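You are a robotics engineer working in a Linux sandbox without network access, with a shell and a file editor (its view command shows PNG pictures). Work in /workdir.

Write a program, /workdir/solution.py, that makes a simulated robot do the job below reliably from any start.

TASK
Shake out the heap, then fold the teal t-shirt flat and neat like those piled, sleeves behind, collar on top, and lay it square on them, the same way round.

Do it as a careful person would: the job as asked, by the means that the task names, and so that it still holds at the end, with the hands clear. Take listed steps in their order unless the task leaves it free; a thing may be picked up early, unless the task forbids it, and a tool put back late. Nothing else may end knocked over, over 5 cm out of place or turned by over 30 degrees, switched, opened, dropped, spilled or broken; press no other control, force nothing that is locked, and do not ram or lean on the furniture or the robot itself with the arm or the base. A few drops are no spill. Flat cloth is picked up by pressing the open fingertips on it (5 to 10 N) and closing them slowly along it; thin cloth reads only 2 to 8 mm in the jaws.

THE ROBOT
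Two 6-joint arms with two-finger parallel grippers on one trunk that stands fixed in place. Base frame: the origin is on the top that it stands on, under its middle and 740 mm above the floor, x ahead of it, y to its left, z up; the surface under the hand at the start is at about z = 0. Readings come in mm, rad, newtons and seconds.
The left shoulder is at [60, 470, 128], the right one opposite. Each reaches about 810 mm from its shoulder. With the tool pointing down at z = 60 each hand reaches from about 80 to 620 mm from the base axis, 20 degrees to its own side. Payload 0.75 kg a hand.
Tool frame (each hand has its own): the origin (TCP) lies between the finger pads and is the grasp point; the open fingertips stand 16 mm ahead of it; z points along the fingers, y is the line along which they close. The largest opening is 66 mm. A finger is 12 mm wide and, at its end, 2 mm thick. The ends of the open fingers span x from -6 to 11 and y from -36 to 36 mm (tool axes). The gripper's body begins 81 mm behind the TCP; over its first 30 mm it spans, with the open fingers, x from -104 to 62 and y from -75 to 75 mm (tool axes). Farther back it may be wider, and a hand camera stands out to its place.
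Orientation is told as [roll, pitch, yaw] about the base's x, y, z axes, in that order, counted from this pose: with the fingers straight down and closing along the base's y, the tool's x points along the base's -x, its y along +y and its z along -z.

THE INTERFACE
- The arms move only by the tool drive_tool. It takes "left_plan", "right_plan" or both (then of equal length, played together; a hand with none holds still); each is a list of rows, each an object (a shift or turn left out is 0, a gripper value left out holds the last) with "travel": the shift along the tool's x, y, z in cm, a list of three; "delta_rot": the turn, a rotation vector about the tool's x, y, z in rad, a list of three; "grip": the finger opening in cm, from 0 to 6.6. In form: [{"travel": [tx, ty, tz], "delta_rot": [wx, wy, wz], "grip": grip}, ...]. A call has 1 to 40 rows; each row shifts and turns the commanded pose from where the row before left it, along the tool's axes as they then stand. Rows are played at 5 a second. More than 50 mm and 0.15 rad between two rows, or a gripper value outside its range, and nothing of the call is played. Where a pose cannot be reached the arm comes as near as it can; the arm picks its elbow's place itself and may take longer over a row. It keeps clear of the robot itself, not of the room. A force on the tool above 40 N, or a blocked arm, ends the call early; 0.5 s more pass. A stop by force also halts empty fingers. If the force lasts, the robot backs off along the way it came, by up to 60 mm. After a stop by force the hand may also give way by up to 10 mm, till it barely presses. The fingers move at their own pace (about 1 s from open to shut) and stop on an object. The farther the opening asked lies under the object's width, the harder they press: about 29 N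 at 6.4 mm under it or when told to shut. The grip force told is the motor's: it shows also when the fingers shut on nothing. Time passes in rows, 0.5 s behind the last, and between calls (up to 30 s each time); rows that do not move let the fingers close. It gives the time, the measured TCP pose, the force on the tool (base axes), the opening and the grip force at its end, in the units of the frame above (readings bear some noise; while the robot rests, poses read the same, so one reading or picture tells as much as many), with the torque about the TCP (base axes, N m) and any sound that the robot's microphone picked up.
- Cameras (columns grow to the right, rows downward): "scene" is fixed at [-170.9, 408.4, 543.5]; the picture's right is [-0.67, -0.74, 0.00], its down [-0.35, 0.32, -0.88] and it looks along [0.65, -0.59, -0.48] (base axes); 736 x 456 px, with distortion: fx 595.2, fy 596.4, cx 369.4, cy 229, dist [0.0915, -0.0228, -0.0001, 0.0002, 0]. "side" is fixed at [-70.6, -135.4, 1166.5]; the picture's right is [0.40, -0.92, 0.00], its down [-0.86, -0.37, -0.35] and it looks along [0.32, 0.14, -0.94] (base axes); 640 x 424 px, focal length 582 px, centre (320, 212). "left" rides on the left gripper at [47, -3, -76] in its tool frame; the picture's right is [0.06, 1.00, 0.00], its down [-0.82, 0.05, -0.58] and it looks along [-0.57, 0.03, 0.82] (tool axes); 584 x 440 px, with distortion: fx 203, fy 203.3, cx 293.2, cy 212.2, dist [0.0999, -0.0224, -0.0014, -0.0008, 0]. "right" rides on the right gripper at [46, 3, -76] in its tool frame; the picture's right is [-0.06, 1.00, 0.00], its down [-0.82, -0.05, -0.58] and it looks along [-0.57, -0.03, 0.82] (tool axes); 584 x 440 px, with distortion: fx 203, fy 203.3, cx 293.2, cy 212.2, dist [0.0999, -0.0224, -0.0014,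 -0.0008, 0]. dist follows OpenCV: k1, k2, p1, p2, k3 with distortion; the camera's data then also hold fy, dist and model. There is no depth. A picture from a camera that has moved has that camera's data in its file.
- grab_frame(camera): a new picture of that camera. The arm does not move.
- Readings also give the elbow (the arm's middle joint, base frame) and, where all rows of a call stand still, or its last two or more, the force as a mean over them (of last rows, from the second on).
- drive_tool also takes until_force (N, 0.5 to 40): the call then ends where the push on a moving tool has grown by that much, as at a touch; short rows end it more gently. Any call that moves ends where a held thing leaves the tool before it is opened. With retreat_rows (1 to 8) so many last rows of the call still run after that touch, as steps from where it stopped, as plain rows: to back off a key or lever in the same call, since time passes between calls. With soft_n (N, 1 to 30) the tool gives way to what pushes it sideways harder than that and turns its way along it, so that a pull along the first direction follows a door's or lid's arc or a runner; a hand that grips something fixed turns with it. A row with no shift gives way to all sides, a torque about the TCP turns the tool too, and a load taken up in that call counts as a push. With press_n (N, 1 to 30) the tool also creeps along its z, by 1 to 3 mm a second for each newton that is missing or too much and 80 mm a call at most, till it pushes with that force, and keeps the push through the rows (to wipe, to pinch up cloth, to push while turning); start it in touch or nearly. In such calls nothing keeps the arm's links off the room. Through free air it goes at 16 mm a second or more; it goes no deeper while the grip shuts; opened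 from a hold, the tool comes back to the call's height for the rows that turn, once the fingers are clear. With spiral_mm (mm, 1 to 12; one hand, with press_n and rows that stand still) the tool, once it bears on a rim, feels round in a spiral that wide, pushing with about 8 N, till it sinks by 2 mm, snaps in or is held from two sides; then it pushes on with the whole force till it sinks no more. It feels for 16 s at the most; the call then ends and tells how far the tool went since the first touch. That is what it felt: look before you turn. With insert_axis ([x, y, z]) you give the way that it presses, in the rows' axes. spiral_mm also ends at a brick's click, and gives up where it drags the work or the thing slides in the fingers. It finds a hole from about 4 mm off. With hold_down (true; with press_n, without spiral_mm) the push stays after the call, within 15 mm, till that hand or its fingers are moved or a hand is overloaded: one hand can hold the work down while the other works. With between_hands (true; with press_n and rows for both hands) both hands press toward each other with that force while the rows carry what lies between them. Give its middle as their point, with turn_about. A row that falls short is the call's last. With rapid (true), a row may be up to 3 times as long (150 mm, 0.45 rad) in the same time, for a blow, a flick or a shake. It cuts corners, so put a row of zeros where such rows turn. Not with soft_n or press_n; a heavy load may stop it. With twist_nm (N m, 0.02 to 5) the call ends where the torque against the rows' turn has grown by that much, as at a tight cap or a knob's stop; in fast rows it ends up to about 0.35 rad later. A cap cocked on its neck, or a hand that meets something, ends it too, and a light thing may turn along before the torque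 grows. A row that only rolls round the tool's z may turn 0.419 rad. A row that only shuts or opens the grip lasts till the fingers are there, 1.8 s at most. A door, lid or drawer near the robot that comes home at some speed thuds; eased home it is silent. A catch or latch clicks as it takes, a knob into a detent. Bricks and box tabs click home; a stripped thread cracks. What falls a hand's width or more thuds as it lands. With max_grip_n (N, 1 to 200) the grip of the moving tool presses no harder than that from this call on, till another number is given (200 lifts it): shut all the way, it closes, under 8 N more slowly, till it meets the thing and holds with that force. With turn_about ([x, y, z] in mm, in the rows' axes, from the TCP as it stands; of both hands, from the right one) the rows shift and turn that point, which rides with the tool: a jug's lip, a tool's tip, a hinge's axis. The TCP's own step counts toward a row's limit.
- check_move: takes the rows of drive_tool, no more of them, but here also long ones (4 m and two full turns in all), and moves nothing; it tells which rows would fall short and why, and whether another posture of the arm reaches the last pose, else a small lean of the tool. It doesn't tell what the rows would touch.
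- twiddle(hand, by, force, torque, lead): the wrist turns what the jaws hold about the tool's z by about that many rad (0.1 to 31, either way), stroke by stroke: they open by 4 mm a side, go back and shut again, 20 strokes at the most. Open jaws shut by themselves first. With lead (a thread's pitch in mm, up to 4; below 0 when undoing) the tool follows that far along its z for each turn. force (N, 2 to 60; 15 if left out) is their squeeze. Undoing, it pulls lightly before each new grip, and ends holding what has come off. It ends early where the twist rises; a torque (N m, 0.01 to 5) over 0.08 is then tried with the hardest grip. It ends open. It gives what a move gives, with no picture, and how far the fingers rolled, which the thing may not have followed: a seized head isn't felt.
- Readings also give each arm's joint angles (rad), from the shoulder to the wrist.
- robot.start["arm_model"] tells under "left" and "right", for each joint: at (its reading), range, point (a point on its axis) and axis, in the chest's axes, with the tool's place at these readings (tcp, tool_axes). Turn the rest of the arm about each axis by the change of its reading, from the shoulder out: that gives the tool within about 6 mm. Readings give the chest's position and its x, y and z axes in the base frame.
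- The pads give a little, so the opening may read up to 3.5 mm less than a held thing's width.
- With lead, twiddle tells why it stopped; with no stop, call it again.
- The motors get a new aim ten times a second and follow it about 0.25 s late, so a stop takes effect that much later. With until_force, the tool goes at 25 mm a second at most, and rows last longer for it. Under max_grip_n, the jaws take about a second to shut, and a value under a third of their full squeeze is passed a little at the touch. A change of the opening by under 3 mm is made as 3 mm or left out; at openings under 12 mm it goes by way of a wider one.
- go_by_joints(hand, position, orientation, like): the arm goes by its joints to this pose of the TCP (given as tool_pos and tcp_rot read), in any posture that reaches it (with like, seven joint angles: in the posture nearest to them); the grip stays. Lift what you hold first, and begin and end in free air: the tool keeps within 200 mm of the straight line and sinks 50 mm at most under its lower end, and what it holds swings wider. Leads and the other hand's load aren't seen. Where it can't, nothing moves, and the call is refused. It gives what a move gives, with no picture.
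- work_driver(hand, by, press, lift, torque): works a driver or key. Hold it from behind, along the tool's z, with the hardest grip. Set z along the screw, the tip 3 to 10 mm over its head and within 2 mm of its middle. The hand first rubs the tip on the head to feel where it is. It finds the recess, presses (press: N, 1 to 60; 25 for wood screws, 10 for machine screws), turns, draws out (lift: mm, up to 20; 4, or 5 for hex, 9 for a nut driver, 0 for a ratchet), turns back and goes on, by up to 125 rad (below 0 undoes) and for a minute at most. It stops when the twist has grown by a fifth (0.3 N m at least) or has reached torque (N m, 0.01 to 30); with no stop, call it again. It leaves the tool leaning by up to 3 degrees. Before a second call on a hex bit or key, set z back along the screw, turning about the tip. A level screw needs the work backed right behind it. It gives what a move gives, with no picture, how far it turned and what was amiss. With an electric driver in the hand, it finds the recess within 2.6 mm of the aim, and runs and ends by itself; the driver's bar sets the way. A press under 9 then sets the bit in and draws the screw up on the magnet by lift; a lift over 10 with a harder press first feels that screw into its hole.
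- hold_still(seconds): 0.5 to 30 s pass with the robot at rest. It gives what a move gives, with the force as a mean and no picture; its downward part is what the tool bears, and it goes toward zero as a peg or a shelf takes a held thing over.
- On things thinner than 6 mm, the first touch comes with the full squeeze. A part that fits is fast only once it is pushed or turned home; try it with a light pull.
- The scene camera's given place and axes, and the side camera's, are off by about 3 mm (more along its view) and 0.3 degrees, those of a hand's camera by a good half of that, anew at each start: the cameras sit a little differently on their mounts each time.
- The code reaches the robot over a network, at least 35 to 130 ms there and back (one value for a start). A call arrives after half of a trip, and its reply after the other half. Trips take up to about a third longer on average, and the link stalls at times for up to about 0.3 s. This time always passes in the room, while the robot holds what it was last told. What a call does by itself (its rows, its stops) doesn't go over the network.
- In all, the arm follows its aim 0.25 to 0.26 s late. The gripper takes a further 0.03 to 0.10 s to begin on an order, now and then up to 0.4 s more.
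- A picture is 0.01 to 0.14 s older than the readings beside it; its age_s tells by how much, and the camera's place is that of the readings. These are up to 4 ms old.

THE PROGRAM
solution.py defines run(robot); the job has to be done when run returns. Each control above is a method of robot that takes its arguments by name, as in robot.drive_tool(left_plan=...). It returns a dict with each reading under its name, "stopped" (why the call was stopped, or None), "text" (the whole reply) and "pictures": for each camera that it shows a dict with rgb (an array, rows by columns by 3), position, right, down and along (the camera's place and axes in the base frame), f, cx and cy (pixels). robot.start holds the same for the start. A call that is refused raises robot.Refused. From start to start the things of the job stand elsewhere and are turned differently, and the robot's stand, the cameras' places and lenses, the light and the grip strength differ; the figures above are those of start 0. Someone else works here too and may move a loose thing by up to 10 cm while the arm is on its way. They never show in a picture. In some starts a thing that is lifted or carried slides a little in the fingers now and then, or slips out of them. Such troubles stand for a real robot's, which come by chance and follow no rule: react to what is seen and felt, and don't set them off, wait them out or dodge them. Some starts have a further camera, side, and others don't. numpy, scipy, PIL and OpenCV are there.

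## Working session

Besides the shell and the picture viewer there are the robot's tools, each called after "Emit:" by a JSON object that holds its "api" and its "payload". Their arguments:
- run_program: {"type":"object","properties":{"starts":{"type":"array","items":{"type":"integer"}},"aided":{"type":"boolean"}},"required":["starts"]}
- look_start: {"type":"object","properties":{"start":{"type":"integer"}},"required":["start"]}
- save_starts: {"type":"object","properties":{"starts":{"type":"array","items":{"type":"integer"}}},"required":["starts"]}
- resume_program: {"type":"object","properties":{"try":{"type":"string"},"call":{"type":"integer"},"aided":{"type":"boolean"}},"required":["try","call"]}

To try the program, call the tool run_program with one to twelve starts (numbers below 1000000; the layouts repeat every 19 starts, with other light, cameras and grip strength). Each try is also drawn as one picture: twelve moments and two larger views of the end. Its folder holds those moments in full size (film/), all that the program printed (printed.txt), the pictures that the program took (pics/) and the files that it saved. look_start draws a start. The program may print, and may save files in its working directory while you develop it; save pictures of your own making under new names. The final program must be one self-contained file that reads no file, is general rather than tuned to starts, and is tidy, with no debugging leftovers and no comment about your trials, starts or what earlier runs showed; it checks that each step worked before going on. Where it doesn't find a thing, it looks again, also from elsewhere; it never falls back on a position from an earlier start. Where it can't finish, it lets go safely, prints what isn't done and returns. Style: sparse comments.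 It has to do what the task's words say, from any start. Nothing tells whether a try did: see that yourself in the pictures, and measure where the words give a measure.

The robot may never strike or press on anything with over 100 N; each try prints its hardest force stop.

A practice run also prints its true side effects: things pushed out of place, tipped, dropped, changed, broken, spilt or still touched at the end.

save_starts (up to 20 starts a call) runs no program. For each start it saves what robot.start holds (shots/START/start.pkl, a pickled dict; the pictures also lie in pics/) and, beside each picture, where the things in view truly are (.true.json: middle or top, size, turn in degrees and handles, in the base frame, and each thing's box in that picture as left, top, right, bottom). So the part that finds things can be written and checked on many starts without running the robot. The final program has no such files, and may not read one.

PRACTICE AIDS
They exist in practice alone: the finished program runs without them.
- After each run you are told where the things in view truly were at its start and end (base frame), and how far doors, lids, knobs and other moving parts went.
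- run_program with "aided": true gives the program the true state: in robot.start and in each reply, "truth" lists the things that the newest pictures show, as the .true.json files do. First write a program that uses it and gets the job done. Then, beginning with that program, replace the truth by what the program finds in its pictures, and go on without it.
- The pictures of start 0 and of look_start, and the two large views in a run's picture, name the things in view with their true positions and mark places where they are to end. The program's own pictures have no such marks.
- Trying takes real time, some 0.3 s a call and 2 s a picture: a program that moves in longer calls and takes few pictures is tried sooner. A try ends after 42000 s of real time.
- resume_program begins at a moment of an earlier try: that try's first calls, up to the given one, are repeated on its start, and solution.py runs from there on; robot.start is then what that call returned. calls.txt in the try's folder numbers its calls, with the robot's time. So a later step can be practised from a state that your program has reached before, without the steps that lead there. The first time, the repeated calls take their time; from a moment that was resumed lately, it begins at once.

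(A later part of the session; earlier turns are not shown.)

View /workdir/v/a.png

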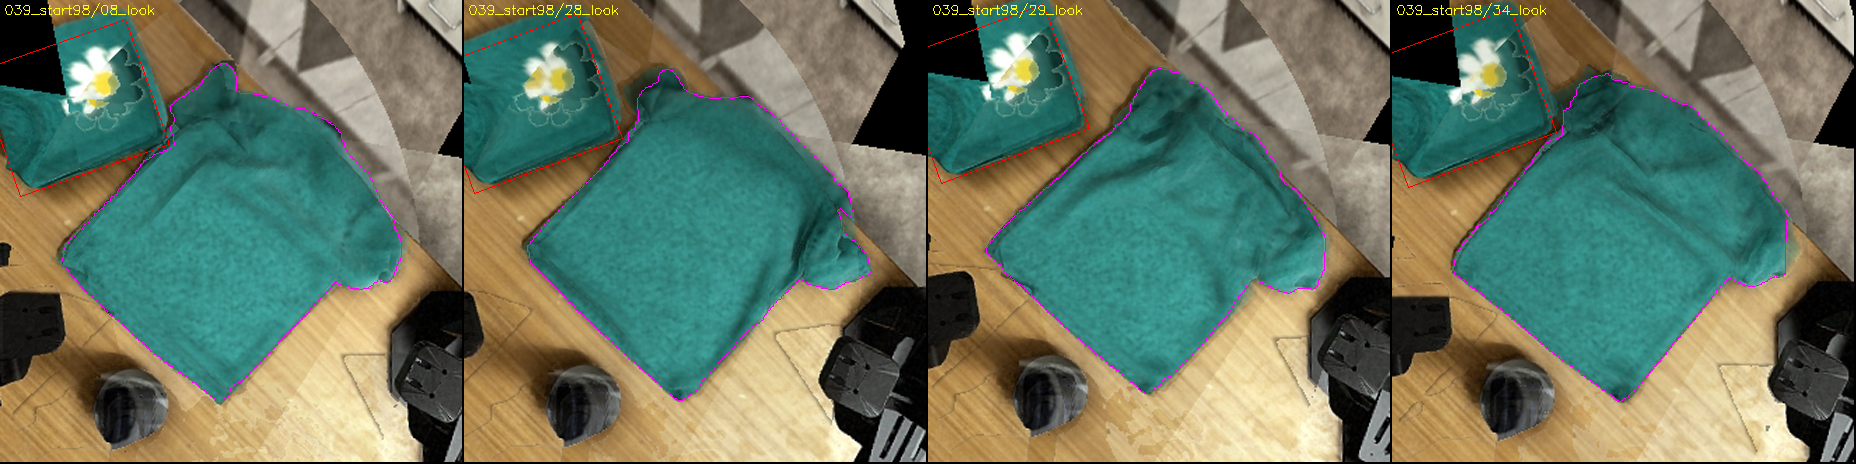

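```bash
cd /workdir; wc -l src/*.py; cat mk.sh; cat src/motion.py
```

```text
   118 src/dbg.py
    11 src/e10.py
    13 src/e11.py
    15 src/e12.py
    19 src/e13.py
    17 src/e14.py
    20 src/e2.py
    15 src/e20.py
    68 src/e21.py
    22 src/e22.py
    31 src/e23.py
    16 src/e3.py
    18 src/e4.py
    39 src/e5.py
     6 src/e6.py
    10 src/e7.py
    11 src/e8.py
    11 src/e9.py
   925 src/job.py
   380 src/motion.py
   205 src/shapes.py
   325 src/vision.py
  2295 total
cd /workdir; cat src/motion.py src/vision.py src/shapes.py src/job.py src/dbg.py ${1:+src/$1.py} > solution.py; python -c "import solution"
import re

import cv2
import numpy as np
from scipy import ndimage
from scipy.optimize import least_squares, minimize
from scipy.spatial.transform import Rotation as Rot

FINGERS_DOWN = np.diag([-1.0, 1.0, -1.0])
TIP = 16.0
OPEN = 66.0
UPRIGHT = np.zeros(2)
# Balls that cover a hand: x, y, z from the fingertips in tool axes, and radius.
HAND_BALLS = np.array([[0, 0, -10, 10], [0, 0, -55, 27], [0, 0, -118, 38], [0, 47, -96, 25], [0, -47, -96, 25],
                       [-80, 0, -127, 28], [44, 0, -106, 22], [0, 0, -170, 35], [0, 0, -216, 34]], float)
MAST_BALLS = np.array([[0, 0, 15, 54], [0, 0, 70, 35]] + [[15 - 0.27 * z, 0, z, 24] for z in range(110, 700, 30)])
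BASE_BALLS = np.array([[0, 0, 25, 125], [0, 0, 63, 99], [-137, 0, 39, 85]])


class Setback(Exception):
    """A step did not work."""


class NoWay(Setback):
    """A move was not begun, as the arms cannot make it safely."""


class Spoilt(Setback):
    """The folds are not neat, and the shirt has to be spread anew."""


class Unseen(Spoilt):
    """The shirt does not show on the table."""


def norm(v):
    return float(np.linalg.norm(v))


def unit(v):
    return np.asarray(v, float) / max(norm(v), 1e-9)


def heading(angle):
    return np.array([np.cos(angle), np.sin(angle)])


def bearing(v):
    return float(np.arctan2(v[1], v[0]))


def wrap(angle):
    return (angle + np.pi) % (2 * np.pi) - np.pi


def perp(v):
    return np.array([-v[1], v[0]])


def at(xy, z):
    return np.array([xy[0], xy[1], z], float)


def turn(vector):
    return cv2.Rodrigues(np.asarray(vector, float))[0]


def turn_between(a, b):
    return Rot.from_matrix(a.T @ b).as_rotvec()


def tool_axes(yaw, lean):
    """Fingers down, turned by yaw, then swung toward the level vector lean by its length."""
    return turn([lean[1], -lean[0], 0.0]) @ turn([0.0, 0.0, yaw]) @ FINGERS_DOWN


def gap(a, b):
    return float((np.linalg.norm(a[:, None, :3] - b[:, :3], axis=-1) - a[:, None, 3] - b[:, 3]).min())


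class Arm:
    """One arm's geometry, calibration and aim. Places are those of the fingertips."""

    def __init__(self, name, start):
        self.name = name
        model = start["arm_model"][name]
        points = np.array(model["point"])
        self.shoulder = points[1] + start["chest position"]
        self.side = np.sign(self.shoulder[1])
        self.upper = norm(points[3] - points[1])
        self.fore = norm(points[5] - points[3])
        self.hand = norm(model["tcp"] - points[5]) + TIP
        self.fixed = np.r_[MAST_BALLS, BASE_BALLS + [*self.shoulder[:2], 0, 0]]
        self.home = at(self.shoulder + [230, -60 * self.side, 0], 300)
        self.posture = list(start[name + "_joint angles"])
        self.errors = np.zeros(9)
        self.mount = np.zeros(6)
        self.note(start)
        self.stop()
        self.grip = self.opening if self.opening > 15 else 0.0

    def note(self, reply):
        axes = Rot.from_euler("xyz", reply[self.name + "_tcp_rot"]).as_matrix() @ FINGERS_DOWN
        self.reading = (reply[self.name + "_tool_pos"] + TIP * axes[:, 2], axes)
        self.opening = reply[self.name + "_opening"]
        self.force = np.array(reply[self.name + "_wrist_force"])

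    def adopt(self, tip, axes):
        self.tip = tip
        self.lean = unit(axes[:2, 2]) * np.arccos(np.clip(-axes[2, 2], -1, 1))
        rest = tool_axes(0.0, self.lean).T @ axes
        middle = self.azimuth(tip)
        self.yaw = middle + wrap(np.arctan2(rest[0, 1], rest[0, 0]) - middle)

    def stop(self):
        """Aim at where the hand stands."""
        self.command = self.reading
        self.adopt(self.true_tip(), self.reading[1])

    def holds(self):
        return self.grip == 0 and 0.7 < self.opening < 30

    def azimuth(self, place):
        return bearing(np.asarray(place)[:2] - self.shoulder[:2])

    def distance(self, place):
        return norm(np.asarray(place)[:2] - self.shoulder[:2])

    def elbow_and_wrist(self, tip, axes):
        d = tip - self.hand * axes[:, 2] - self.shoulder
        span = norm(d)
        bend = np.arccos(np.clip((self.upper**2 + span**2 - self.fore**2) / (2 * self.upper * span), -1, 1))
        rise = np.arctan2(norm(d[:2]), d[2]) - bend
        return self.shoulder + at(unit(d[:2]) * np.sin(rise), np.cos(rise)) * self.upper, self.shoulder + d

    def balls(self, tip, axes):
        elbow, wrist = self.elbow_and_wrist(tip, axes)
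        forearm = np.c_[np.linspace(wrist, elbow, 7)[1:], np.full(6, 30.0)]
        return np.r_[np.c_[tip + HAND_BALLS[:, :3] @ axes.T, HAND_BALLS[:, 3]], forearm]

    def joints(self, tip, axes):
        elbow, wrist = self.elbow_and_wrist(tip, axes)
        across, along = at(perp(heading(self.azimuth(wrist))), 0.0), unit(wrist - elbow)
        return [(np.array([0.0, 0.0, 1.0]), self.shoulder), (across, self.shoulder), (across, elbow),
                (along, wrist), (unit(np.cross(along, axes[:, 2])), wrist), (axes[:, 2], wrist)]

    def correction(self, joints, errors):
        """The rigid motion from where the hand is read to where it truly is."""
        rotation, shift = np.eye(3), errors[6:9].copy()
        for (axis, point), error in zip(joints, errors):
            step = turn(axis * error)
            shift += rotation @ (point - step @ point)
            rotation = rotation @ step
        return rotation, shift

    def true_tip(self):
        rotation, shift = self.correction(self.joints(*self.reading), self.errors)
        return rotation @ self.reading[0] + shift

    def strain(self, tip, axes):
        """Above zero where the pose is out of comfortable reach."""
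        elbow, wrist = self.elbow_and_wrist(tip, axes)
        span = norm(wrist - self.shoulder)
        bend = np.arccos(np.clip(unit(wrist - elbow) @ axes[:, 2], -1, 1))
        return max((span - (self.upper + self.fore - 18)) / 100, bend - 2.05)

    def reach(self, height):
        """How far from the shoulder the fingertips get at that height, with the hand stretched out."""
        return np.sqrt((self.upper + self.fore + self.hand - 30)**2 - (height - self.shoulder[2])**2)

    def axes_for(self, tip, yaw, lean):
        """The tool's axes, rolled back where the wrist would meet its stop."""
        axes = self.leaning_axes(tip, yaw, lean)
        offset = yaw - self.azimuth(tip)
        if abs(offset) < 1.8:
            return axes
        elbow, wrist = self.elbow_and_wrist(tip, axes)
        hinge = np.cross(unit(wrist - elbow), axes[:, 2])
        roll = offset + wrap(np.arctan2(-hinge @ axes[:, 0], hinge @ axes[:, 1]) - offset)
        return axes @ turn([0, 0, (roll - np.clip(roll, -2.88, 2.88)) * np.clip(4 * norm(hinge) - 1, 0, 1)])

    def leaning_axes(self, tip, yaw, lean):
        """The tool's axes, leaning further from the shoulder where tip is otherwise out of reach."""
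        if self.strain(tip, tool_axes(yaw, lean)) <= 0:
            return tool_axes(yaw, lean)
        out = heading(self.azimuth(tip))
        straight = out * np.arctan2(self.distance(tip), self.shoulder[2] - tip[2])

        def leaning(share):
            return tool_axes(yaw, lean + share * (straight - lean))

        high = next((share for share in np.arange(1, 17) / 16 if self.strain(tip, leaning(share)) <= 0), 1.0)
        low = high - 1 / 16
        for _ in range(6):
            mid = (low + high) / 2
            low, high = (mid, high) if self.strain(tip, leaning(mid)) > 0 else (low, mid)
        return leaning(high)

    def pose(self):
        return self.tip, self.axes_for(self.tip, self.yaw, self.lean)

    def command_for(self, tip, axes):
        rotation, shift = self.correction(self.joints(tip, axes), self.errors)
        return rotation.T @ (tip - shift), rotation.T @ axes

    def mast_gap(self, tip, axes, opening):
        """How far the fingertips stay from the zone round the mast's foot that the robot keeps them out of."""
        tip, axes = self.command_for(tip, axes)
        return min(norm((tip + axes @ (x, y * opening / 2, 0))[:2]) for x in (-6, 6) for y in (-1, 1)) - 68

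    def route(self, tip, **end):
        """Steps to tip that swerve round the mast and the arm's own base."""
        count = max(1, int(norm(tip - self.tip) / 90))
        steps = []
        for t in np.arange(1, count + 1) / count:
            place = self.tip + t * (tip - self.tip)
            for centre in (np.zeros(2), self.shoulder[:2]):
                first, last = (min(200.0, norm(p[:2] - centre)) for p in (self.tip, tip))
                radius = min(200.0, first + 300 * t, last + 300 * (1 - t))
                place[:2] = centre + unit(place[:2] - centre) * max(radius, norm(place[:2] - centre))
            steps.append({"tip": place, **{k: getattr(self, k) + t * (v - getattr(self, k)) for k, v in end.items()}})
        return steps

    def leg(self, step, count):
        """Rows from the present aim to that of step, the poses on the way, and the state after them."""
        tip, yaw = np.asarray(step.get("tip", self.tip), float), step.get("yaw", self.yaw)
        lean, grip = np.asarray(step.get("lean", self.lean), float), step.get("grip", self.grip)
        last_tip, last_axes = self.command
        first_tip, first_axes = self.command_for(*self.pose())
        lag, twist = last_tip - first_tip, turn_between(first_axes, last_axes)
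        rows, poses = [], []
        for t in np.arange(1, count + 1) / count:
            place = self.tip + t * (tip - self.tip)
            poses.append((place, self.axes_for(place, self.yaw + t * (yaw - self.yaw), self.lean + t * (lean - self.lean))))
            place, axes = self.command_for(*poses[-1])
            place, axes = place + (1 - t) * lag, axes @ turn((1 - t) * twist)
            travel = place - last_tip - TIP * (axes[:, 2] - last_axes[:, 2])
            rows.append({"travel": (last_axes.T @ travel / 10).tolist(),
                         "delta_rot": turn_between(last_axes, axes).tolist(),
                         "grip": float(np.clip(grip, 0, OPEN)) / 10})
            last_tip, last_axes = place, axes
        return rows, poses, (tip, yaw, lean, grip, (last_tip, last_axes))

    def state(self):
        return self.tip, self.yaw, self.lean, self.grip, self.command

    def restore(self, state):
        self.tip, self.yaw, self.lean, self.grip, self.command = state


class Mover:
    def __init__(self, robot):
        self.robot = robot
        self.arms = (Arm("left", robot.start), Arm("right", robot.start))
        self.reply = robot.start

    def call(self, control, **arguments):
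        try:
            self.reply = control(**arguments)
        except self.robot.Refused as refusal:
            for arm in self.arms:
                arm.stop()
            raise Setback(refusal) from None
        for arm in self.arms:
            arm.note(self.reply)

    def clearance(self, poses):
        """The least gap between the arms at these poses, and from them to the rest of the robot."""
        balls = [arm.balls(*pose) for arm, pose in poses.items()]
        gaps = [gap(b, arm.fixed) for b, arm in zip(balls, poses)]
        return min(gaps + [gap(*balls)] if len(balls) == 2 else gaps)

    def rows_for(self, paths, speed, rapid):
        most_travel, most_turn = (148.0, 0.44) if rapid else (49.5, 0.148)
        plans, aims = {arm: [] for arm in paths}, []
        standing = {arm: arm.pose() for arm in self.arms}
        least = min(0.0, self.clearance(standing) - 3)
        for k in range(max(map(len, paths.values()))):
            steps = {arm: path[k] if k < len(path) else {} for arm, path in paths.items()}
            count = 1
            for arm, step in steps.items():
                way = norm(step.get("tip", arm.tip) - arm.tip)
                count = max(count, step.get("rows", 1), int(np.ceil(5 * way / step.get("speed", speed))))
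            while True:
                legs = {arm: arm.leg(step, count) for arm, step in steps.items()}
                excess = max(max(norm(row["delta_rot"]) / most_turn, 10 * norm(row["travel"]) / most_travel)
                             for leg in legs.values() for row in leg[0])
                if excess <= 1:
                    break
                if count > 120:
                    raise NoWay("no smooth way for the arm")
                count = max(count + 1, int(count * min(excess, 3)))
            for i in range(count):
                if self.clearance({**standing, **{arm: leg[1][i] for arm, leg in legs.items()}}) < least:
                    raise NoWay("an arm would touch the robot")
            for arm, (rows, _, state) in legs.items():
                plans[arm] += rows
                arm.restore(state)
            aims += [(k, {arm: dict(zip(("tip", "yaw", "lean", "grip"), arm.state())) for arm in paths})] * count
        return plans, aims

    def allows(self, paths):
        """Whether the arms would keep clear on these paths, were they at their first steps."""
        before = [arm.state() for arm in self.arms]
        for arm, path in paths.items():
            arm.tip, arm.yaw, arm.lean = (path[0][key] for key in ("tip", "yaw", "lean"))
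            arm.command = arm.command_for(*arm.pose())
        try:
            return bool(self.rows_for(paths, 240.0, False))
        except NoWay:
            return False
        finally:
            for arm, state in zip(self.arms, before):
                arm.restore(state)

    def go(self, paths, speed=240.0, **options):
        """Play paths together. A path is a list of steps: dicts of tip, yaw, lean, grip, rows and speed."""
        before = [arm.state() for arm in self.arms]
        try:
            plans, aims = self.rows_for(paths, speed, options.get("rapid"))
        except NoWay:
            for arm, state in zip(self.arms, before):
                arm.restore(state)
            raise
        size = int(np.ceil(len(aims) / np.ceil(len(aims) / 40)))
        for first in range(0, len(aims), size):
            self.call(self.robot.drive_tool, **options,
                      **{arm.name + "_plan": rows[first:first + size] for arm, rows in plans.items()})
            short = re.search("out of reach.*", self.reply["text"])
            why = self.reply["stopped"] or short and short[0]
            if not why:
                continue
            row = re.search(r"row (\d+)", why)
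            k, aim = aims[min(first + (int(row[1]) - 1 if row else 0), len(aims) - 1)]
            for arm in paths:
                arm.stop()
                arm.grip = aim[arm]["grip"]
            rest = {arm: [aim[arm]] + path[k + 1:] for arm, path in paths.items()}
            # Cloth that only settles in the jaws stops a move too.
            if "left the tool" in why and all(arm.holds() for arm in paths if arm.grip == 0):
                return self.go(rest, speed, **options)
            if not self.reply["stopped"]:
                if any(len(path) > 1 for path in rest.values()):
                    return self.go({arm: [{**path[0], **(path[1:] or [{}])[0]}] + path[2:] for arm, path in rest.items()},
                                   speed, **options)
                if all(norm(arm.tip - aim[arm]["tip"]) < 25 for arm in paths):
                    return
            raise Setback(why.split(";")[0])

    def travel(self, goals):
        """Take empty hands to their goals: straight, or else turning them beside their own shoulders first."""
        def paths(goals):
            return {arm: arm.route(**goal) + [{}] for arm, goal in goals.items()}

        try:
            self.go(paths(goals))
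        except Setback:
            for arm in goals:
                try:
                    self.go(paths({arm: dict(tip=arm.home)}))
                except Setback:
                    self.untangle(arm)
            self.go({arm: [dict(goal, tip=arm.home)] for arm, goal in goals.items()})
            for arm, goal in goals.items():
                self.go(paths({arm: goal}))

    def untangle(self, arm):
        """Bring a raised arm home by its joints, into its usual posture."""
        self.call(self.robot.go_by_joints, hand=arm.name, position=(arm.home + [0, 0, TIP]).tolist(),
                  orientation=[0.0, 0.0, 0.0], like=arm.posture)
        arm.stop()
        arm.command = arm.home, FINGERS_DOWN

    def settle(self, arms, sag=(-25, 14)):
        """In free air, take what the hands are off their aims as a fault of the commands."""
        for arm in arms:
            error = arm.true_tip() - arm.tip
            error[2] -= np.clip(error[2], *sag)
            turned = norm(turn_between(arm.command[1], arm.reading[1])) > 0.15
            arm.command = (arm.command[0] + error, arm.reading[1] if turned else arm.command[1])
```

```bash
cd /workdir; sed -n 1,420p src/job.py
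```

```text
LEANS = grid((-0.9, 0.9), (-0.9, 0.9), (13, 13))
LOOKOUTS = [(450, 200), (450, -250), (-100, 280), (-100, -280), (350, 520), (350, -520)]
FOLD_GRIP = 58.0
ROUNDS = 40
LAST_RESTART = 25


class Grasp:
    """A wish to pinch the cloth at place, closing along a direction; spin is how the hand is to turn afterwards."""

    def __init__(self, place, closing, lean=UPRIGHT, opening=45.0, spin=0.0, leeway=0.6, force=9.0):
        self.place, self.closing, self.lean = place, closing, lean
        self.opening, self.spin, self.leeway, self.force = opening, spin, leeway, force


class Job:
    def __init__(self, robot):
        self.mover = Mover(robot)
        self.go = self.mover.go
        self.arms = self.left, self.right = self.mover.arms
        self.eyes = Eyes(self.mover)
        self.pile = self.sight = self.station = None
        self.twist, self.released = {}, []
        self.rounds = self.lays = self.spreads = self.unrollings = self.refolds = 0

    # Looking

    def survey(self):
        views = self.eyes.calibrate()
        views += self.find_pile(views)
        self.table = depth_inside(table_top(views))
        self.sight = Sight(views, 4.0, self.pile)
        self.plan_station()

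    def arm_for(self, *points):
        """The arm that reaches all these points most easily."""
        return min(self.arms, key=lambda arm: max(self.effort(arm, point) for point in points))

    def effort(self, arm, point):
        """Grows from zero where a point on the table is far, behind the mast or close to the arm's base."""
        distance = arm.distance(point)
        past_mast = abs(perp(heading(arm.azimuth(point))) @ arm.shoulder[:2])
        behind = max(95 - past_mast, 0) * (distance > arm.distance((0, 0)) - 10)
        return 0.05 * abs(distance - 400) + max(distance - 590, 0) + 4 * behind + 4 * max(185 - distance, 0)

    def find_pile(self, views, known=None):
        """Find the pile where it is known or among the flowers in views, else look round. Returns the further views."""
        taken = []
        for spot in [None] + LOOKOUTS:
            if spot:
                views = self.eyes.look(spot, [self.arm_for(spot)])
                taken += views
            guesses = []
            for guess in (place for view in views for place in flowers(view, 42.0)):
                if all(norm(guess - other) > 70 for other in guesses):
                    guesses.append(guess)
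            guesses.sort(key=lambda guess: fit_pile(views, at(guess, 42.0))[1])
            for guess in ([] if known is None or spot else [known]) + guesses[:2]:
                close = self.view_closely(guess)
                taken += close
                flower = locate_flower(close, at(guess, 42.0))
                if flower is not None:
                    pile, cost = fit_pile(close, flower)
                    if cost < 22 and 190 < pile.length < 260 and 150 < pile.width < 215:
                        self.pile = pile
                        return taken
        raise Setback("the pile is not found")

    def view_closely(self, centre):
        arm = self.arm_for(centre)
        other = self.right if arm is self.left else self.left
        if norm(other.tip[:2] - centre) < 400:
            self.rest([other])
        return [view for back, swing in ((130, 0.3), (20, -0.25))
                for view in self.eyes.look(centre, [arm], 290.0, back, swing)]

    def pile_moved(self, sight):
        plain = morph(self.pile.footprint(), cv2.MORPH_ERODE, 14) & ~near(self.pile.flower, 75)
        return area(sight.wood & plain) > 400

    def observe(self, centre=None, height=3.0):
        """Look at the shirt until all of its outline has been seen."""
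        if centre is None:
            centre = self.sight.points.mean(0) if len(self.sight.points) else self.station.place((200, 0))
        views = []
        for back, swing in ((200, 0.0), (260, 0.4), (170, -0.3)):
            views += self.eyes.look(centre, back=back, swing=swing)
            self.sight = Sight(views, height, self.pile)
            if self.pile_moved(self.sight):
                self.find_pile(views)
                self.plan_station()
                self.sight = Sight(views, height, self.pile)
            if len(self.sight.points):
                centre = self.sight.points.mean(0)
                rim = (self.sight.depth < -6) & (self.sight.depth > -16) & (self.table > 0) & self.open_top()
                if area(morph(rim & ~self.sight.seen, cv2.MORPH_OPEN, 2)) < 150:
                    break
        if area(self.sight.cloth) < 15000:
            raise Unseen("the shirt is not seen on the table")
        return self.sight

    def open_top(self):
        """The map without the pile and the robot's feet."""
        taken = self.pile.footprint() | near((0, 0), 54)
        for arm in self.arms:
            x, y = arm.shoulder[:2]
            taken |= near((x, y), 105) | (abs(MAP_X - x + 140) < 110) & (abs(MAP_Y - y) < 55)
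        return ~taken

    def plan_station(self):
        """Choose where the shirt is to be spread: clear of all things, and within reach for every fold."""
        room = np.minimum(depth_inside(self.open_top()), depth_inside(~self.pile.footprint()) - 8)
        body = np.r_[SHIRT_OUTLINE, grid((50, 370), (-110, 110), (7, 5)), grid((-12, 20), (-172, 172), (2, 2))]

        def frame(x):
            return Frame(x[:2], x[2] / 300)

        def lying(x):
            points = frame(x).place(body)
            edge, top, free = sample(self.table, points), body[:, 0] > 365, sample(room, points).min()
            overhang, mast = max(10 - edge[top].min(), 0), np.linalg.norm(points, axis=1).min()
            return (3 * max(6 - free, 0) + 0.2 * max(30 - free, 0) + max(20 - edge[~top].min(), 0)
                    + 0.3 * overhang + 0.7 * max(overhang - 55, 0) + 4 * max(62 - mast, 0))

        def cost(x):
            return lying(x) + self.awkwardness(frame(x))

        guesses = [(x, y, 300 * angle) for angle in np.arange(-0.9, 0.91, 0.15)
                   for x, y in sorted(grid((20, 160), (-150, 150), (8, 13)), key=lambda p: lying((*p, 300 * angle)))[:16]]
        first = np.array(min(guesses, key=cost))
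        best = minimize(cost, first, method="Nelder-Mead",
                        options=dict(initial_simplex=first + 15 * np.eye(4, 3), maxfev=120, xatol=1, fatol=0.2))
        self.station = frame(best.x)

    def awkwardness(self, frame):
        """How hard it is for the arms to lay and fold a shirt that lies in frame."""
        cost = 0.0
        for (s, half, z), inward, forward, toe in (((-6, 160, 20), 0.42, 0.42, 0.7), ((4, 66, 3), 0.5, 0, 0)):
            poses = {}
            for arm in self.arms:
                tip = at(frame.place((s, half * arm.side)), z)
                lean = forward * frame.along - arm.side * inward * frame.across
                poses[arm] = tip, arm.axes_for(tip, frame.angle - arm.side * (np.pi / 2 + toe), lean)
                cost += 0.3 * max(arm.distance(tip) - 540, 0) + 0.3 * max(240 - arm.distance(tip), 0)
            cost += 2 * max(18 - self.mover.clearance(poses), 0)
        for arm in self.arms:
            cost += 0.4 * max(arm.distance(frame.place((424, 143 * arm.side))) - arm.reach(460) + 10, 0)
            cost += 0.1 * max(arm.distance(frame.place((360, 70 * arm.side))) - 600, 0)
            sleeve = frame.place([(330, 230 * arm.side), (330, -40 * arm.side)])
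            cost += 0.1 * min(max(self.effort(a, point) for point in sleeve) for a in self.arms)
        return cost

    # Handling

    def raise_hand(self, arm):
        """Take a hand up from the table: straight, or else by the way that leaves it the most room."""
        if arm.tip[2] > 135:
            return
        ways = sorted((at(heading(angle), 0.2) for angle in np.arange(8) * np.pi / 4),
                      key=lambda way: -self.mover.clearance({arm: (arm.tip + 50 * way, arm.pose()[1])}))
        for shift in [np.zeros(3)] + [70 * way for way in ways[:3]]:
            try:
                return self.go({arm: [dict(tip=arm.tip + shift), dict(tip=at(arm.tip + shift, 140))]})
            except Setback:
                continue
        raise Setback("a hand cannot be raised")

    def rest(self, arms):
        for arm in arms:
            self.raise_hand(arm)
        self.mover.travel({arm: dict(tip=arm.home, yaw=0.0, lean=UPRIGHT) for arm in arms})

    def floor_at(self, place):
        inside = abs(self.pile.coords(place)) < (self.pile.length / 2 + 10, self.pile.width / 2 + 10)
        return self.pile.height + 8 if inside.all() else 0.0

    def room_for(self, arm, tip, axes, opening, others):
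        """The least gap from a hand at that pose to the robot, the table and the pile."""
        body = arm.balls(tip, axes)[1:]
        fingers = np.c_[tip + np.outer((1, -1), axes[:, 1]) * opening / 2, (2, 2)]
        return min(self.mover.clearance({arm: (tip, axes), **others}), gap(fingers, arm.fixed),
                   arm.mast_gap(tip, axes, opening), (body[1:, 2] - body[1:, 3]).min(),
                   self.pile.gap(body if tip[2] > 20 else np.r_[body, fingers]) - 3)

    def unease(self, arm, tip, yaw, lean):
        """Above zero where a pose strains the arm or brings it close to the robot, the table or the pile."""
        axes = arm.axes_for(tip, yaw, lean)
        body, wrist = arm.balls(tip, axes), arm.elbow_and_wrist(tip, axes)[1]
        room = min(gap(body, arm.fixed), (body[2:, 2] - body[2:, 3]).min(), self.pile.gap(body[2:]))
        return (max(14 - room, 0) + 100 * max(arm.strain(tip, axes), 0) + 0.3 * max(120 - arm.distance(wrist), 0)
                + 60 * max(abs(arm.azimuth(wrist)) - 2.75, 0))

    def eased(self, paths):
        """The paths with each hand leaning as near to what is asked as its arm easily can."""
        result = {}
        for arm, path in paths.items():
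            state, last, result[arm] = dict(tip=arm.tip, yaw=arm.yaw, lean=arm.lean), UPRIGHT, []
            for step in path:
                state.update({key: step[key] for key in state if key in step})
                costs = np.linalg.norm(LEANS, axis=1) + 0.7 * np.linalg.norm(LEANS - last, axis=1)
                least = np.inf
                for k in np.argsort(costs):
                    if costs[k] >= least:
                        break
                    cost = costs[k] + 0.1 * self.unease(arm, state["tip"], state["yaw"], state["lean"] + LEANS[k])
                    if cost < least:
                        least, last = cost, LEANS[k]
                result[arm].append(dict(step, lean=state["lean"] + last))
        return result

    def carry(self, paths, **options):
        """Move the hands that hold cloth, and check that they still do."""
        self.go(self.eased(paths), **options)
        self.check_hold(paths)

    def plan_grasps(self, grasps):
        """For each grasp the yaw and lean that keep the hand clear and its fingertips level; and the cost of all."""
        poses, plans, total = {}, {}, 0.0
        for arm, grasp in grasps.items():
            tip, middle = at(grasp.place, self.floor_at(grasp.place)), arm.azimuth(grasp.place) - grasp.spin / 2
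            options = []
            for swerve, tilt in grid((-grasp.leeway, grasp.leeway), (-0.5, 0.5), (7, 5)):
                for offset in wrap(bearing(grasp.closing) + swerve - middle + np.array([np.pi, -np.pi]) / 2):
                    if abs(offset) + abs(grasp.spin) / 2 > 2.8:
                        continue
                    yaw = middle + offset
                    lean = grasp.lean + tilt * heading(yaw)
                    axes = arm.axes_for(tip, yaw, lean)
                    room = self.room_for(arm, tip, axes, grasp.opening, poses)
                    cost = (25 * abs(swerve) + 30 * abs(tilt) + 6 * abs(offset) + 100 * abs(axes[2, 1])
                            + 3 * max(14 - room, 0) + 200 * (room < 2) + 500 * max(arm.strain(tip, axes), 0))
                    options.append((cost, dict(yaw=yaw, lean=lean, grip=grasp.opening), axes))
            if not options:
                return None, np.inf
            cost, plans[arm], axes = min(options, key=lambda option: option[0])
            poses[arm], total = (tip, axes), total + cost
        return plans, total

    def pinch(self, grasps):
        """Press the open fingers on the cloth and shut them, a little farther in if they stay empty."""
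        plans, cost = self.plan_grasps(grasps)
        if cost > 200:
            raise Setback("no room for a hand")
        goals = {arm: dict(tip=arm.home, yaw=0.0, lean=UPRIGHT) for arm in self.arms}
        goals.update({arm: dict(plans[arm], tip=at(grasp.place, self.floor_at(grasp.place) + 135))
                      for arm, grasp in grasps.items()})
        self.mover.travel(goals)
        before = self.sight
        closer = Sight(before.views + self.eyes.glance(list(grasps)), before.height, before.pile)
        lost = {arm: max(sample(before.depth - closer.depth, grasp.place) - 7, 0) for arm, grasp in grasps.items()}
        if area(closer.wood & ~before.wood & (before.depth > 14)) > 3500 or max(lost.values()) > 35:
            raise Setback("the shirt has been moved")
        for deeper, harder in ((0, 0), (8, 2), (22, 4)):
            empty = [arm for arm in grasps if not arm.holds()]
            if not empty:
                return
            if deeper:
                self.go({arm: [dict(plans[arm], tip=at(arm.tip, self.floor_at(arm.tip[:2]) + 60))] for arm in empty})
            self.press_and_shut({arm: closer.inward(grasps[arm].place, lost[arm] + deeper) for arm in empty},
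                                grasps[empty[0]].force + harder)
        self.check_hold(grasps)

    def press_and_shut(self, spots, force):
        self.go({arm: [dict(tip=at(spot, self.floor_at(spot) + 40), speed=170)] for arm, spot in spots.items()})
        self.mover.settle(spots, (-5, 9))
        touch, sink, give = {}, {}, {}
        for arm, spot in spots.items():
            if norm(arm.true_tip()[:2] - spot) > 30:
                raise Setback("a hand does not get to its place")
            axes = arm.axes_for(at(spot, 0), arm.yaw, arm.lean)
            sink[arm] = arm.grip / 2 * abs(axes[2, 1])
            # The arm gives way the more, the farther it reaches.
            give[arm] = np.clip(3 * (arm.distance(spot) / 400)**2, 1.3, 6)
            touch[arm] = at(spot, self.floor_at(spot) + 6 - 2 * give[arm] + 6 * abs(axes[2, 0]) + sink[arm])
        self.go({arm: [dict(tip=touch[arm], speed=80)] for arm in spots})
        for _ in range(8):
            light = [arm for arm in spots if arm.force[2] < force]
            if not light:
                break
            self.go({arm: [dict(tip=arm.tip - [0, 0, give[arm] * (0.6 if arm.force[2] > force - 2 else 1)])] for arm in light})
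        down = [arm for arm in spots if arm.true_tip()[2] < self.floor_at(spots[arm]) + sink[arm] + 17]
        if not down:
            return
        try:
            self.go({arm: [dict(grip=0, tip=arm.tip - [0, 0, sink[arm]], rows=5), dict(rows=2)] for arm in down})
        except Setback:
            self.go({arm: [dict(rows=3)] for arm in down})

    def check_hold(self, arms):
        if not all(arm.holds() for arm in arms):
            raise Setback("a hand has no cloth")

    def release(self, ways, sweep=25.0, rise=8.0):
        """Open a little and draw each hand off along its way, which flattens the edge that it held."""
        paths = {}
        for arm, way in ways.items():
            free = (d for d in np.arange(sweep, 0, -5) if arm.mast_gap(arm.tip + at(d * way, 0), arm.pose()[1], 28) > -3)
            shift = way * next(free, 0.0)
            paths[arm] = [dict(tip=arm.tip + at(shift, rise), speed=90), dict(tip=arm.tip + at(shift, 110))]
        try:
            self.go({arm: [dict(grip=28)] + path for arm, path in self.eased(paths).items()})
        except Setback:
            self.go({arm: [dict(grip=28), dict(tip=at(arm.tip, 150))] for arm in ways})

    def spin_between(self, a, b, angle):
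        """The turn that brings a line with a on its left and b on its right to lie across angle."""
        return wrap(angle - bearing(perp(b - a)))

    def take_pair(self, grasps):
        """Pinch with both hands; returns the frame between them, whose left is the left hand."""
        a, b = (grasps[arm].place for arm in self.arms)
        bar = Frame((a + b) / 2, bearing(perp(b - a)))
        self.pinch(grasps)
        self.twist = {arm: round((arm.yaw - bar.angle - np.pi / 2) / np.pi) * np.pi + np.pi / 2 for arm in self.arms}
        return bar

    def abreast(self, frame, half, points, inward=0.5, forward=0.0, toe=0.0):
        """Paths for both hands, side by side across frame, through points of distance and height."""
        return {arm: [dict(tip=at(frame.place((s, arm.side * half)), z),
                           yaw=frame.angle + self.twist[arm] - arm.side * toe,
                           lean=forward * frame.along - arm.side * inward * frame.across) for s, z in points]
                for arm in self.arms}

    def swing_to(self, bar, half, goal, goal_half, heights, from_grasp=False):
        """Paths that turn and carry the line between the hands from bar to goal."""
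        count = 1 + int(abs(goal.angle - bar.angle) / 0.4)
        paths = {arm: [] for arm in self.arms}
        for t in np.arange(1, count + 1) / count:
            frame = Frame(bar.origin + t * (goal.origin - bar.origin), bar.angle + t * (goal.angle - bar.angle))
            for arm, (step,) in self.abreast(frame, half + t * (goal_half - half), [(0, np.interp(t, (0, 1), heights))]).items():
                paths[arm].append(dict(step, lean=arm.lean + t * (step["lean"] - arm.lean)) if from_grasp else step)
        return paths

    def within_reach(self, frame, far, half, height):
        """The greatest distance along frame, up to far, at which both hands can be held at that height."""
        while far > 100 and any(arm.distance(frame.place((far, half * arm.side))) > arm.reach(height) for arm in self.arms):
            far -= 5
        return far

    def roomy(self, distance, half):
        """The station, turned straighter if a hand held high at that distance would be too near its shoulder."""
        frames = [Frame(self.station.origin, share * self.station.angle) for share in np.linspace(1, 0, 21)]
        return next((frame for frame in frames
                     if all(arm.distance(frame.place((distance, half * arm.side))) > 215 for arm in self.arms)), frames[-1])

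    def lack(self):
        """How far each hand stays behind when they are to part."""
        return (norm(self.left.tip - self.right.tip) - norm(self.left.true_tip() - self.right.true_tip())) / 2

    def shake_out(self, bar, halves, height):
        """Lift the held cloth to the station, stretch it and shake it. Returns the hands' frame and half distance."""
        held = norm(self.left.tip - self.right.tip) / 2
        frame = self.roomy(270, halves[-1])
        middle = Frame(frame.place((220, 0)), frame.angle)
        lift = {arm: [dict(tip=at(arm.tip, 130))] for arm in self.arms}
        self.carry(chain(lift, self.swing_to(bar, held, middle, min(halves[0], max(held, 125)), (220, height), True)))
        slack = min(self.lack(), 9)
        for half in halves:
            self.carry(self.abreast(middle, half, [(0, height)]), speed=120)
            if self.lack() - slack > 6.5:
                half -= self.lack() - slack + 3
                break
        shakes = [(55, height - 15), (-55, height - 15), (55, height - 15), (0, height)]
        self.carry(self.abreast(middle, half, shakes), speed=600, rapid=True)
        return middle, half

    def pair_cost(self, a, b):
        """How hard it is to pinch a with the left hand and b with the right."""
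        crossing = abs(wrap(bearing(a - b) - np.pi / 2))
        return self.effort(self.left, a) + self.effort(self.right, b) + 400 * max(crossing - 1.75, 0) + 10 * crossing

    def pinchable(self, point):
        return sample(self.table, point) > 5 and min(norm(point) - 85, *(arm.distance(point) - 150 for arm in self.arms)) > 0

    # Spreading

    def just_held(self, point):
        return any(norm(point - place) < 110 for place in self.released)

    def spread(self, lie):
        """Take the cloth by its sleeves if its lie is known, else by two far ends; shake it and lay its lower part out."""
        points = self.sight.points[(sample(self.table, self.sight.points) > 12)]
        ends = []
        for angle in np.arange(0, 2 * np.pi, np.pi / 18):
            end = extreme(points, heading(angle), 3)
            if self.pinchable(end) and all(norm(end - other) > 12 for other in ends):
                ends.append(end)
        opened = area(self.sight.cloth) > 45000

        def merit(pair):
            # Cloth that lies open is best taken by the ends of one edge, and not where it was just let go.
            a, b = pair
            share = np.mean((points - a) @ perp(b - a) > 0)
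            worth = norm(a - b) - opened * 400 * min(share, 1 - share)
            if lie:
                sleeves = lie.place([(370, 215), (370, -215)])
                worth = -min(np.linalg.norm(sleeves[::way] - pair, axis=1).sum() for way in (1, -1))
            return worth - 0.3 * self.pair_cost(a, b) - 300 * (self.just_held(a) and self.just_held(b))

        pairs = [(a, b) for a in ends for b in ends if norm(a - b) > 130 and self.pair_cost(a, b) < 260]
        pairs.sort(key=merit, reverse=True)
        for a, b in pairs[:10]:
            line, spin = unit(a - b), self.spin_between(a, b, self.station.angle)
            grasps = {arm: Grasp(end - arm.side * 8 * line, perp(line), -arm.side * 0.3 * line, spin=spin)
                      for arm, end in zip(self.arms, (a, b))}
            if self.plan_grasps(grasps)[1] < 150:
                break
        else:
            return self.pull_out()
        middle, half = self.shake_out(self.take_pair(grasps), (150, 175, 190, 203, 214), 440)
        half = min(half, 200 if abs(self.station.angle) < 0.35 else 180)
        frame = self.roomy(300, half)
        far = self.within_reach(frame, 370, half, 410)
        self.carry(self.abreast(frame, half, [((far + 220) / 2, 435), (far, 405)]), speed=130)
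        self.go({arm: [dict(rows=5)] for arm in self.arms})
        self.carry(self.abreast(frame, half, [(far - 120, 320), (65, 100), (65, 70)]), speed=220)
        self.released = [arm.tip[:2] for arm in self.arms]
        self.go({arm: [dict(grip=45), dict(tip=arm.tip + [0, 0, 90])] for arm in self.arms})
```

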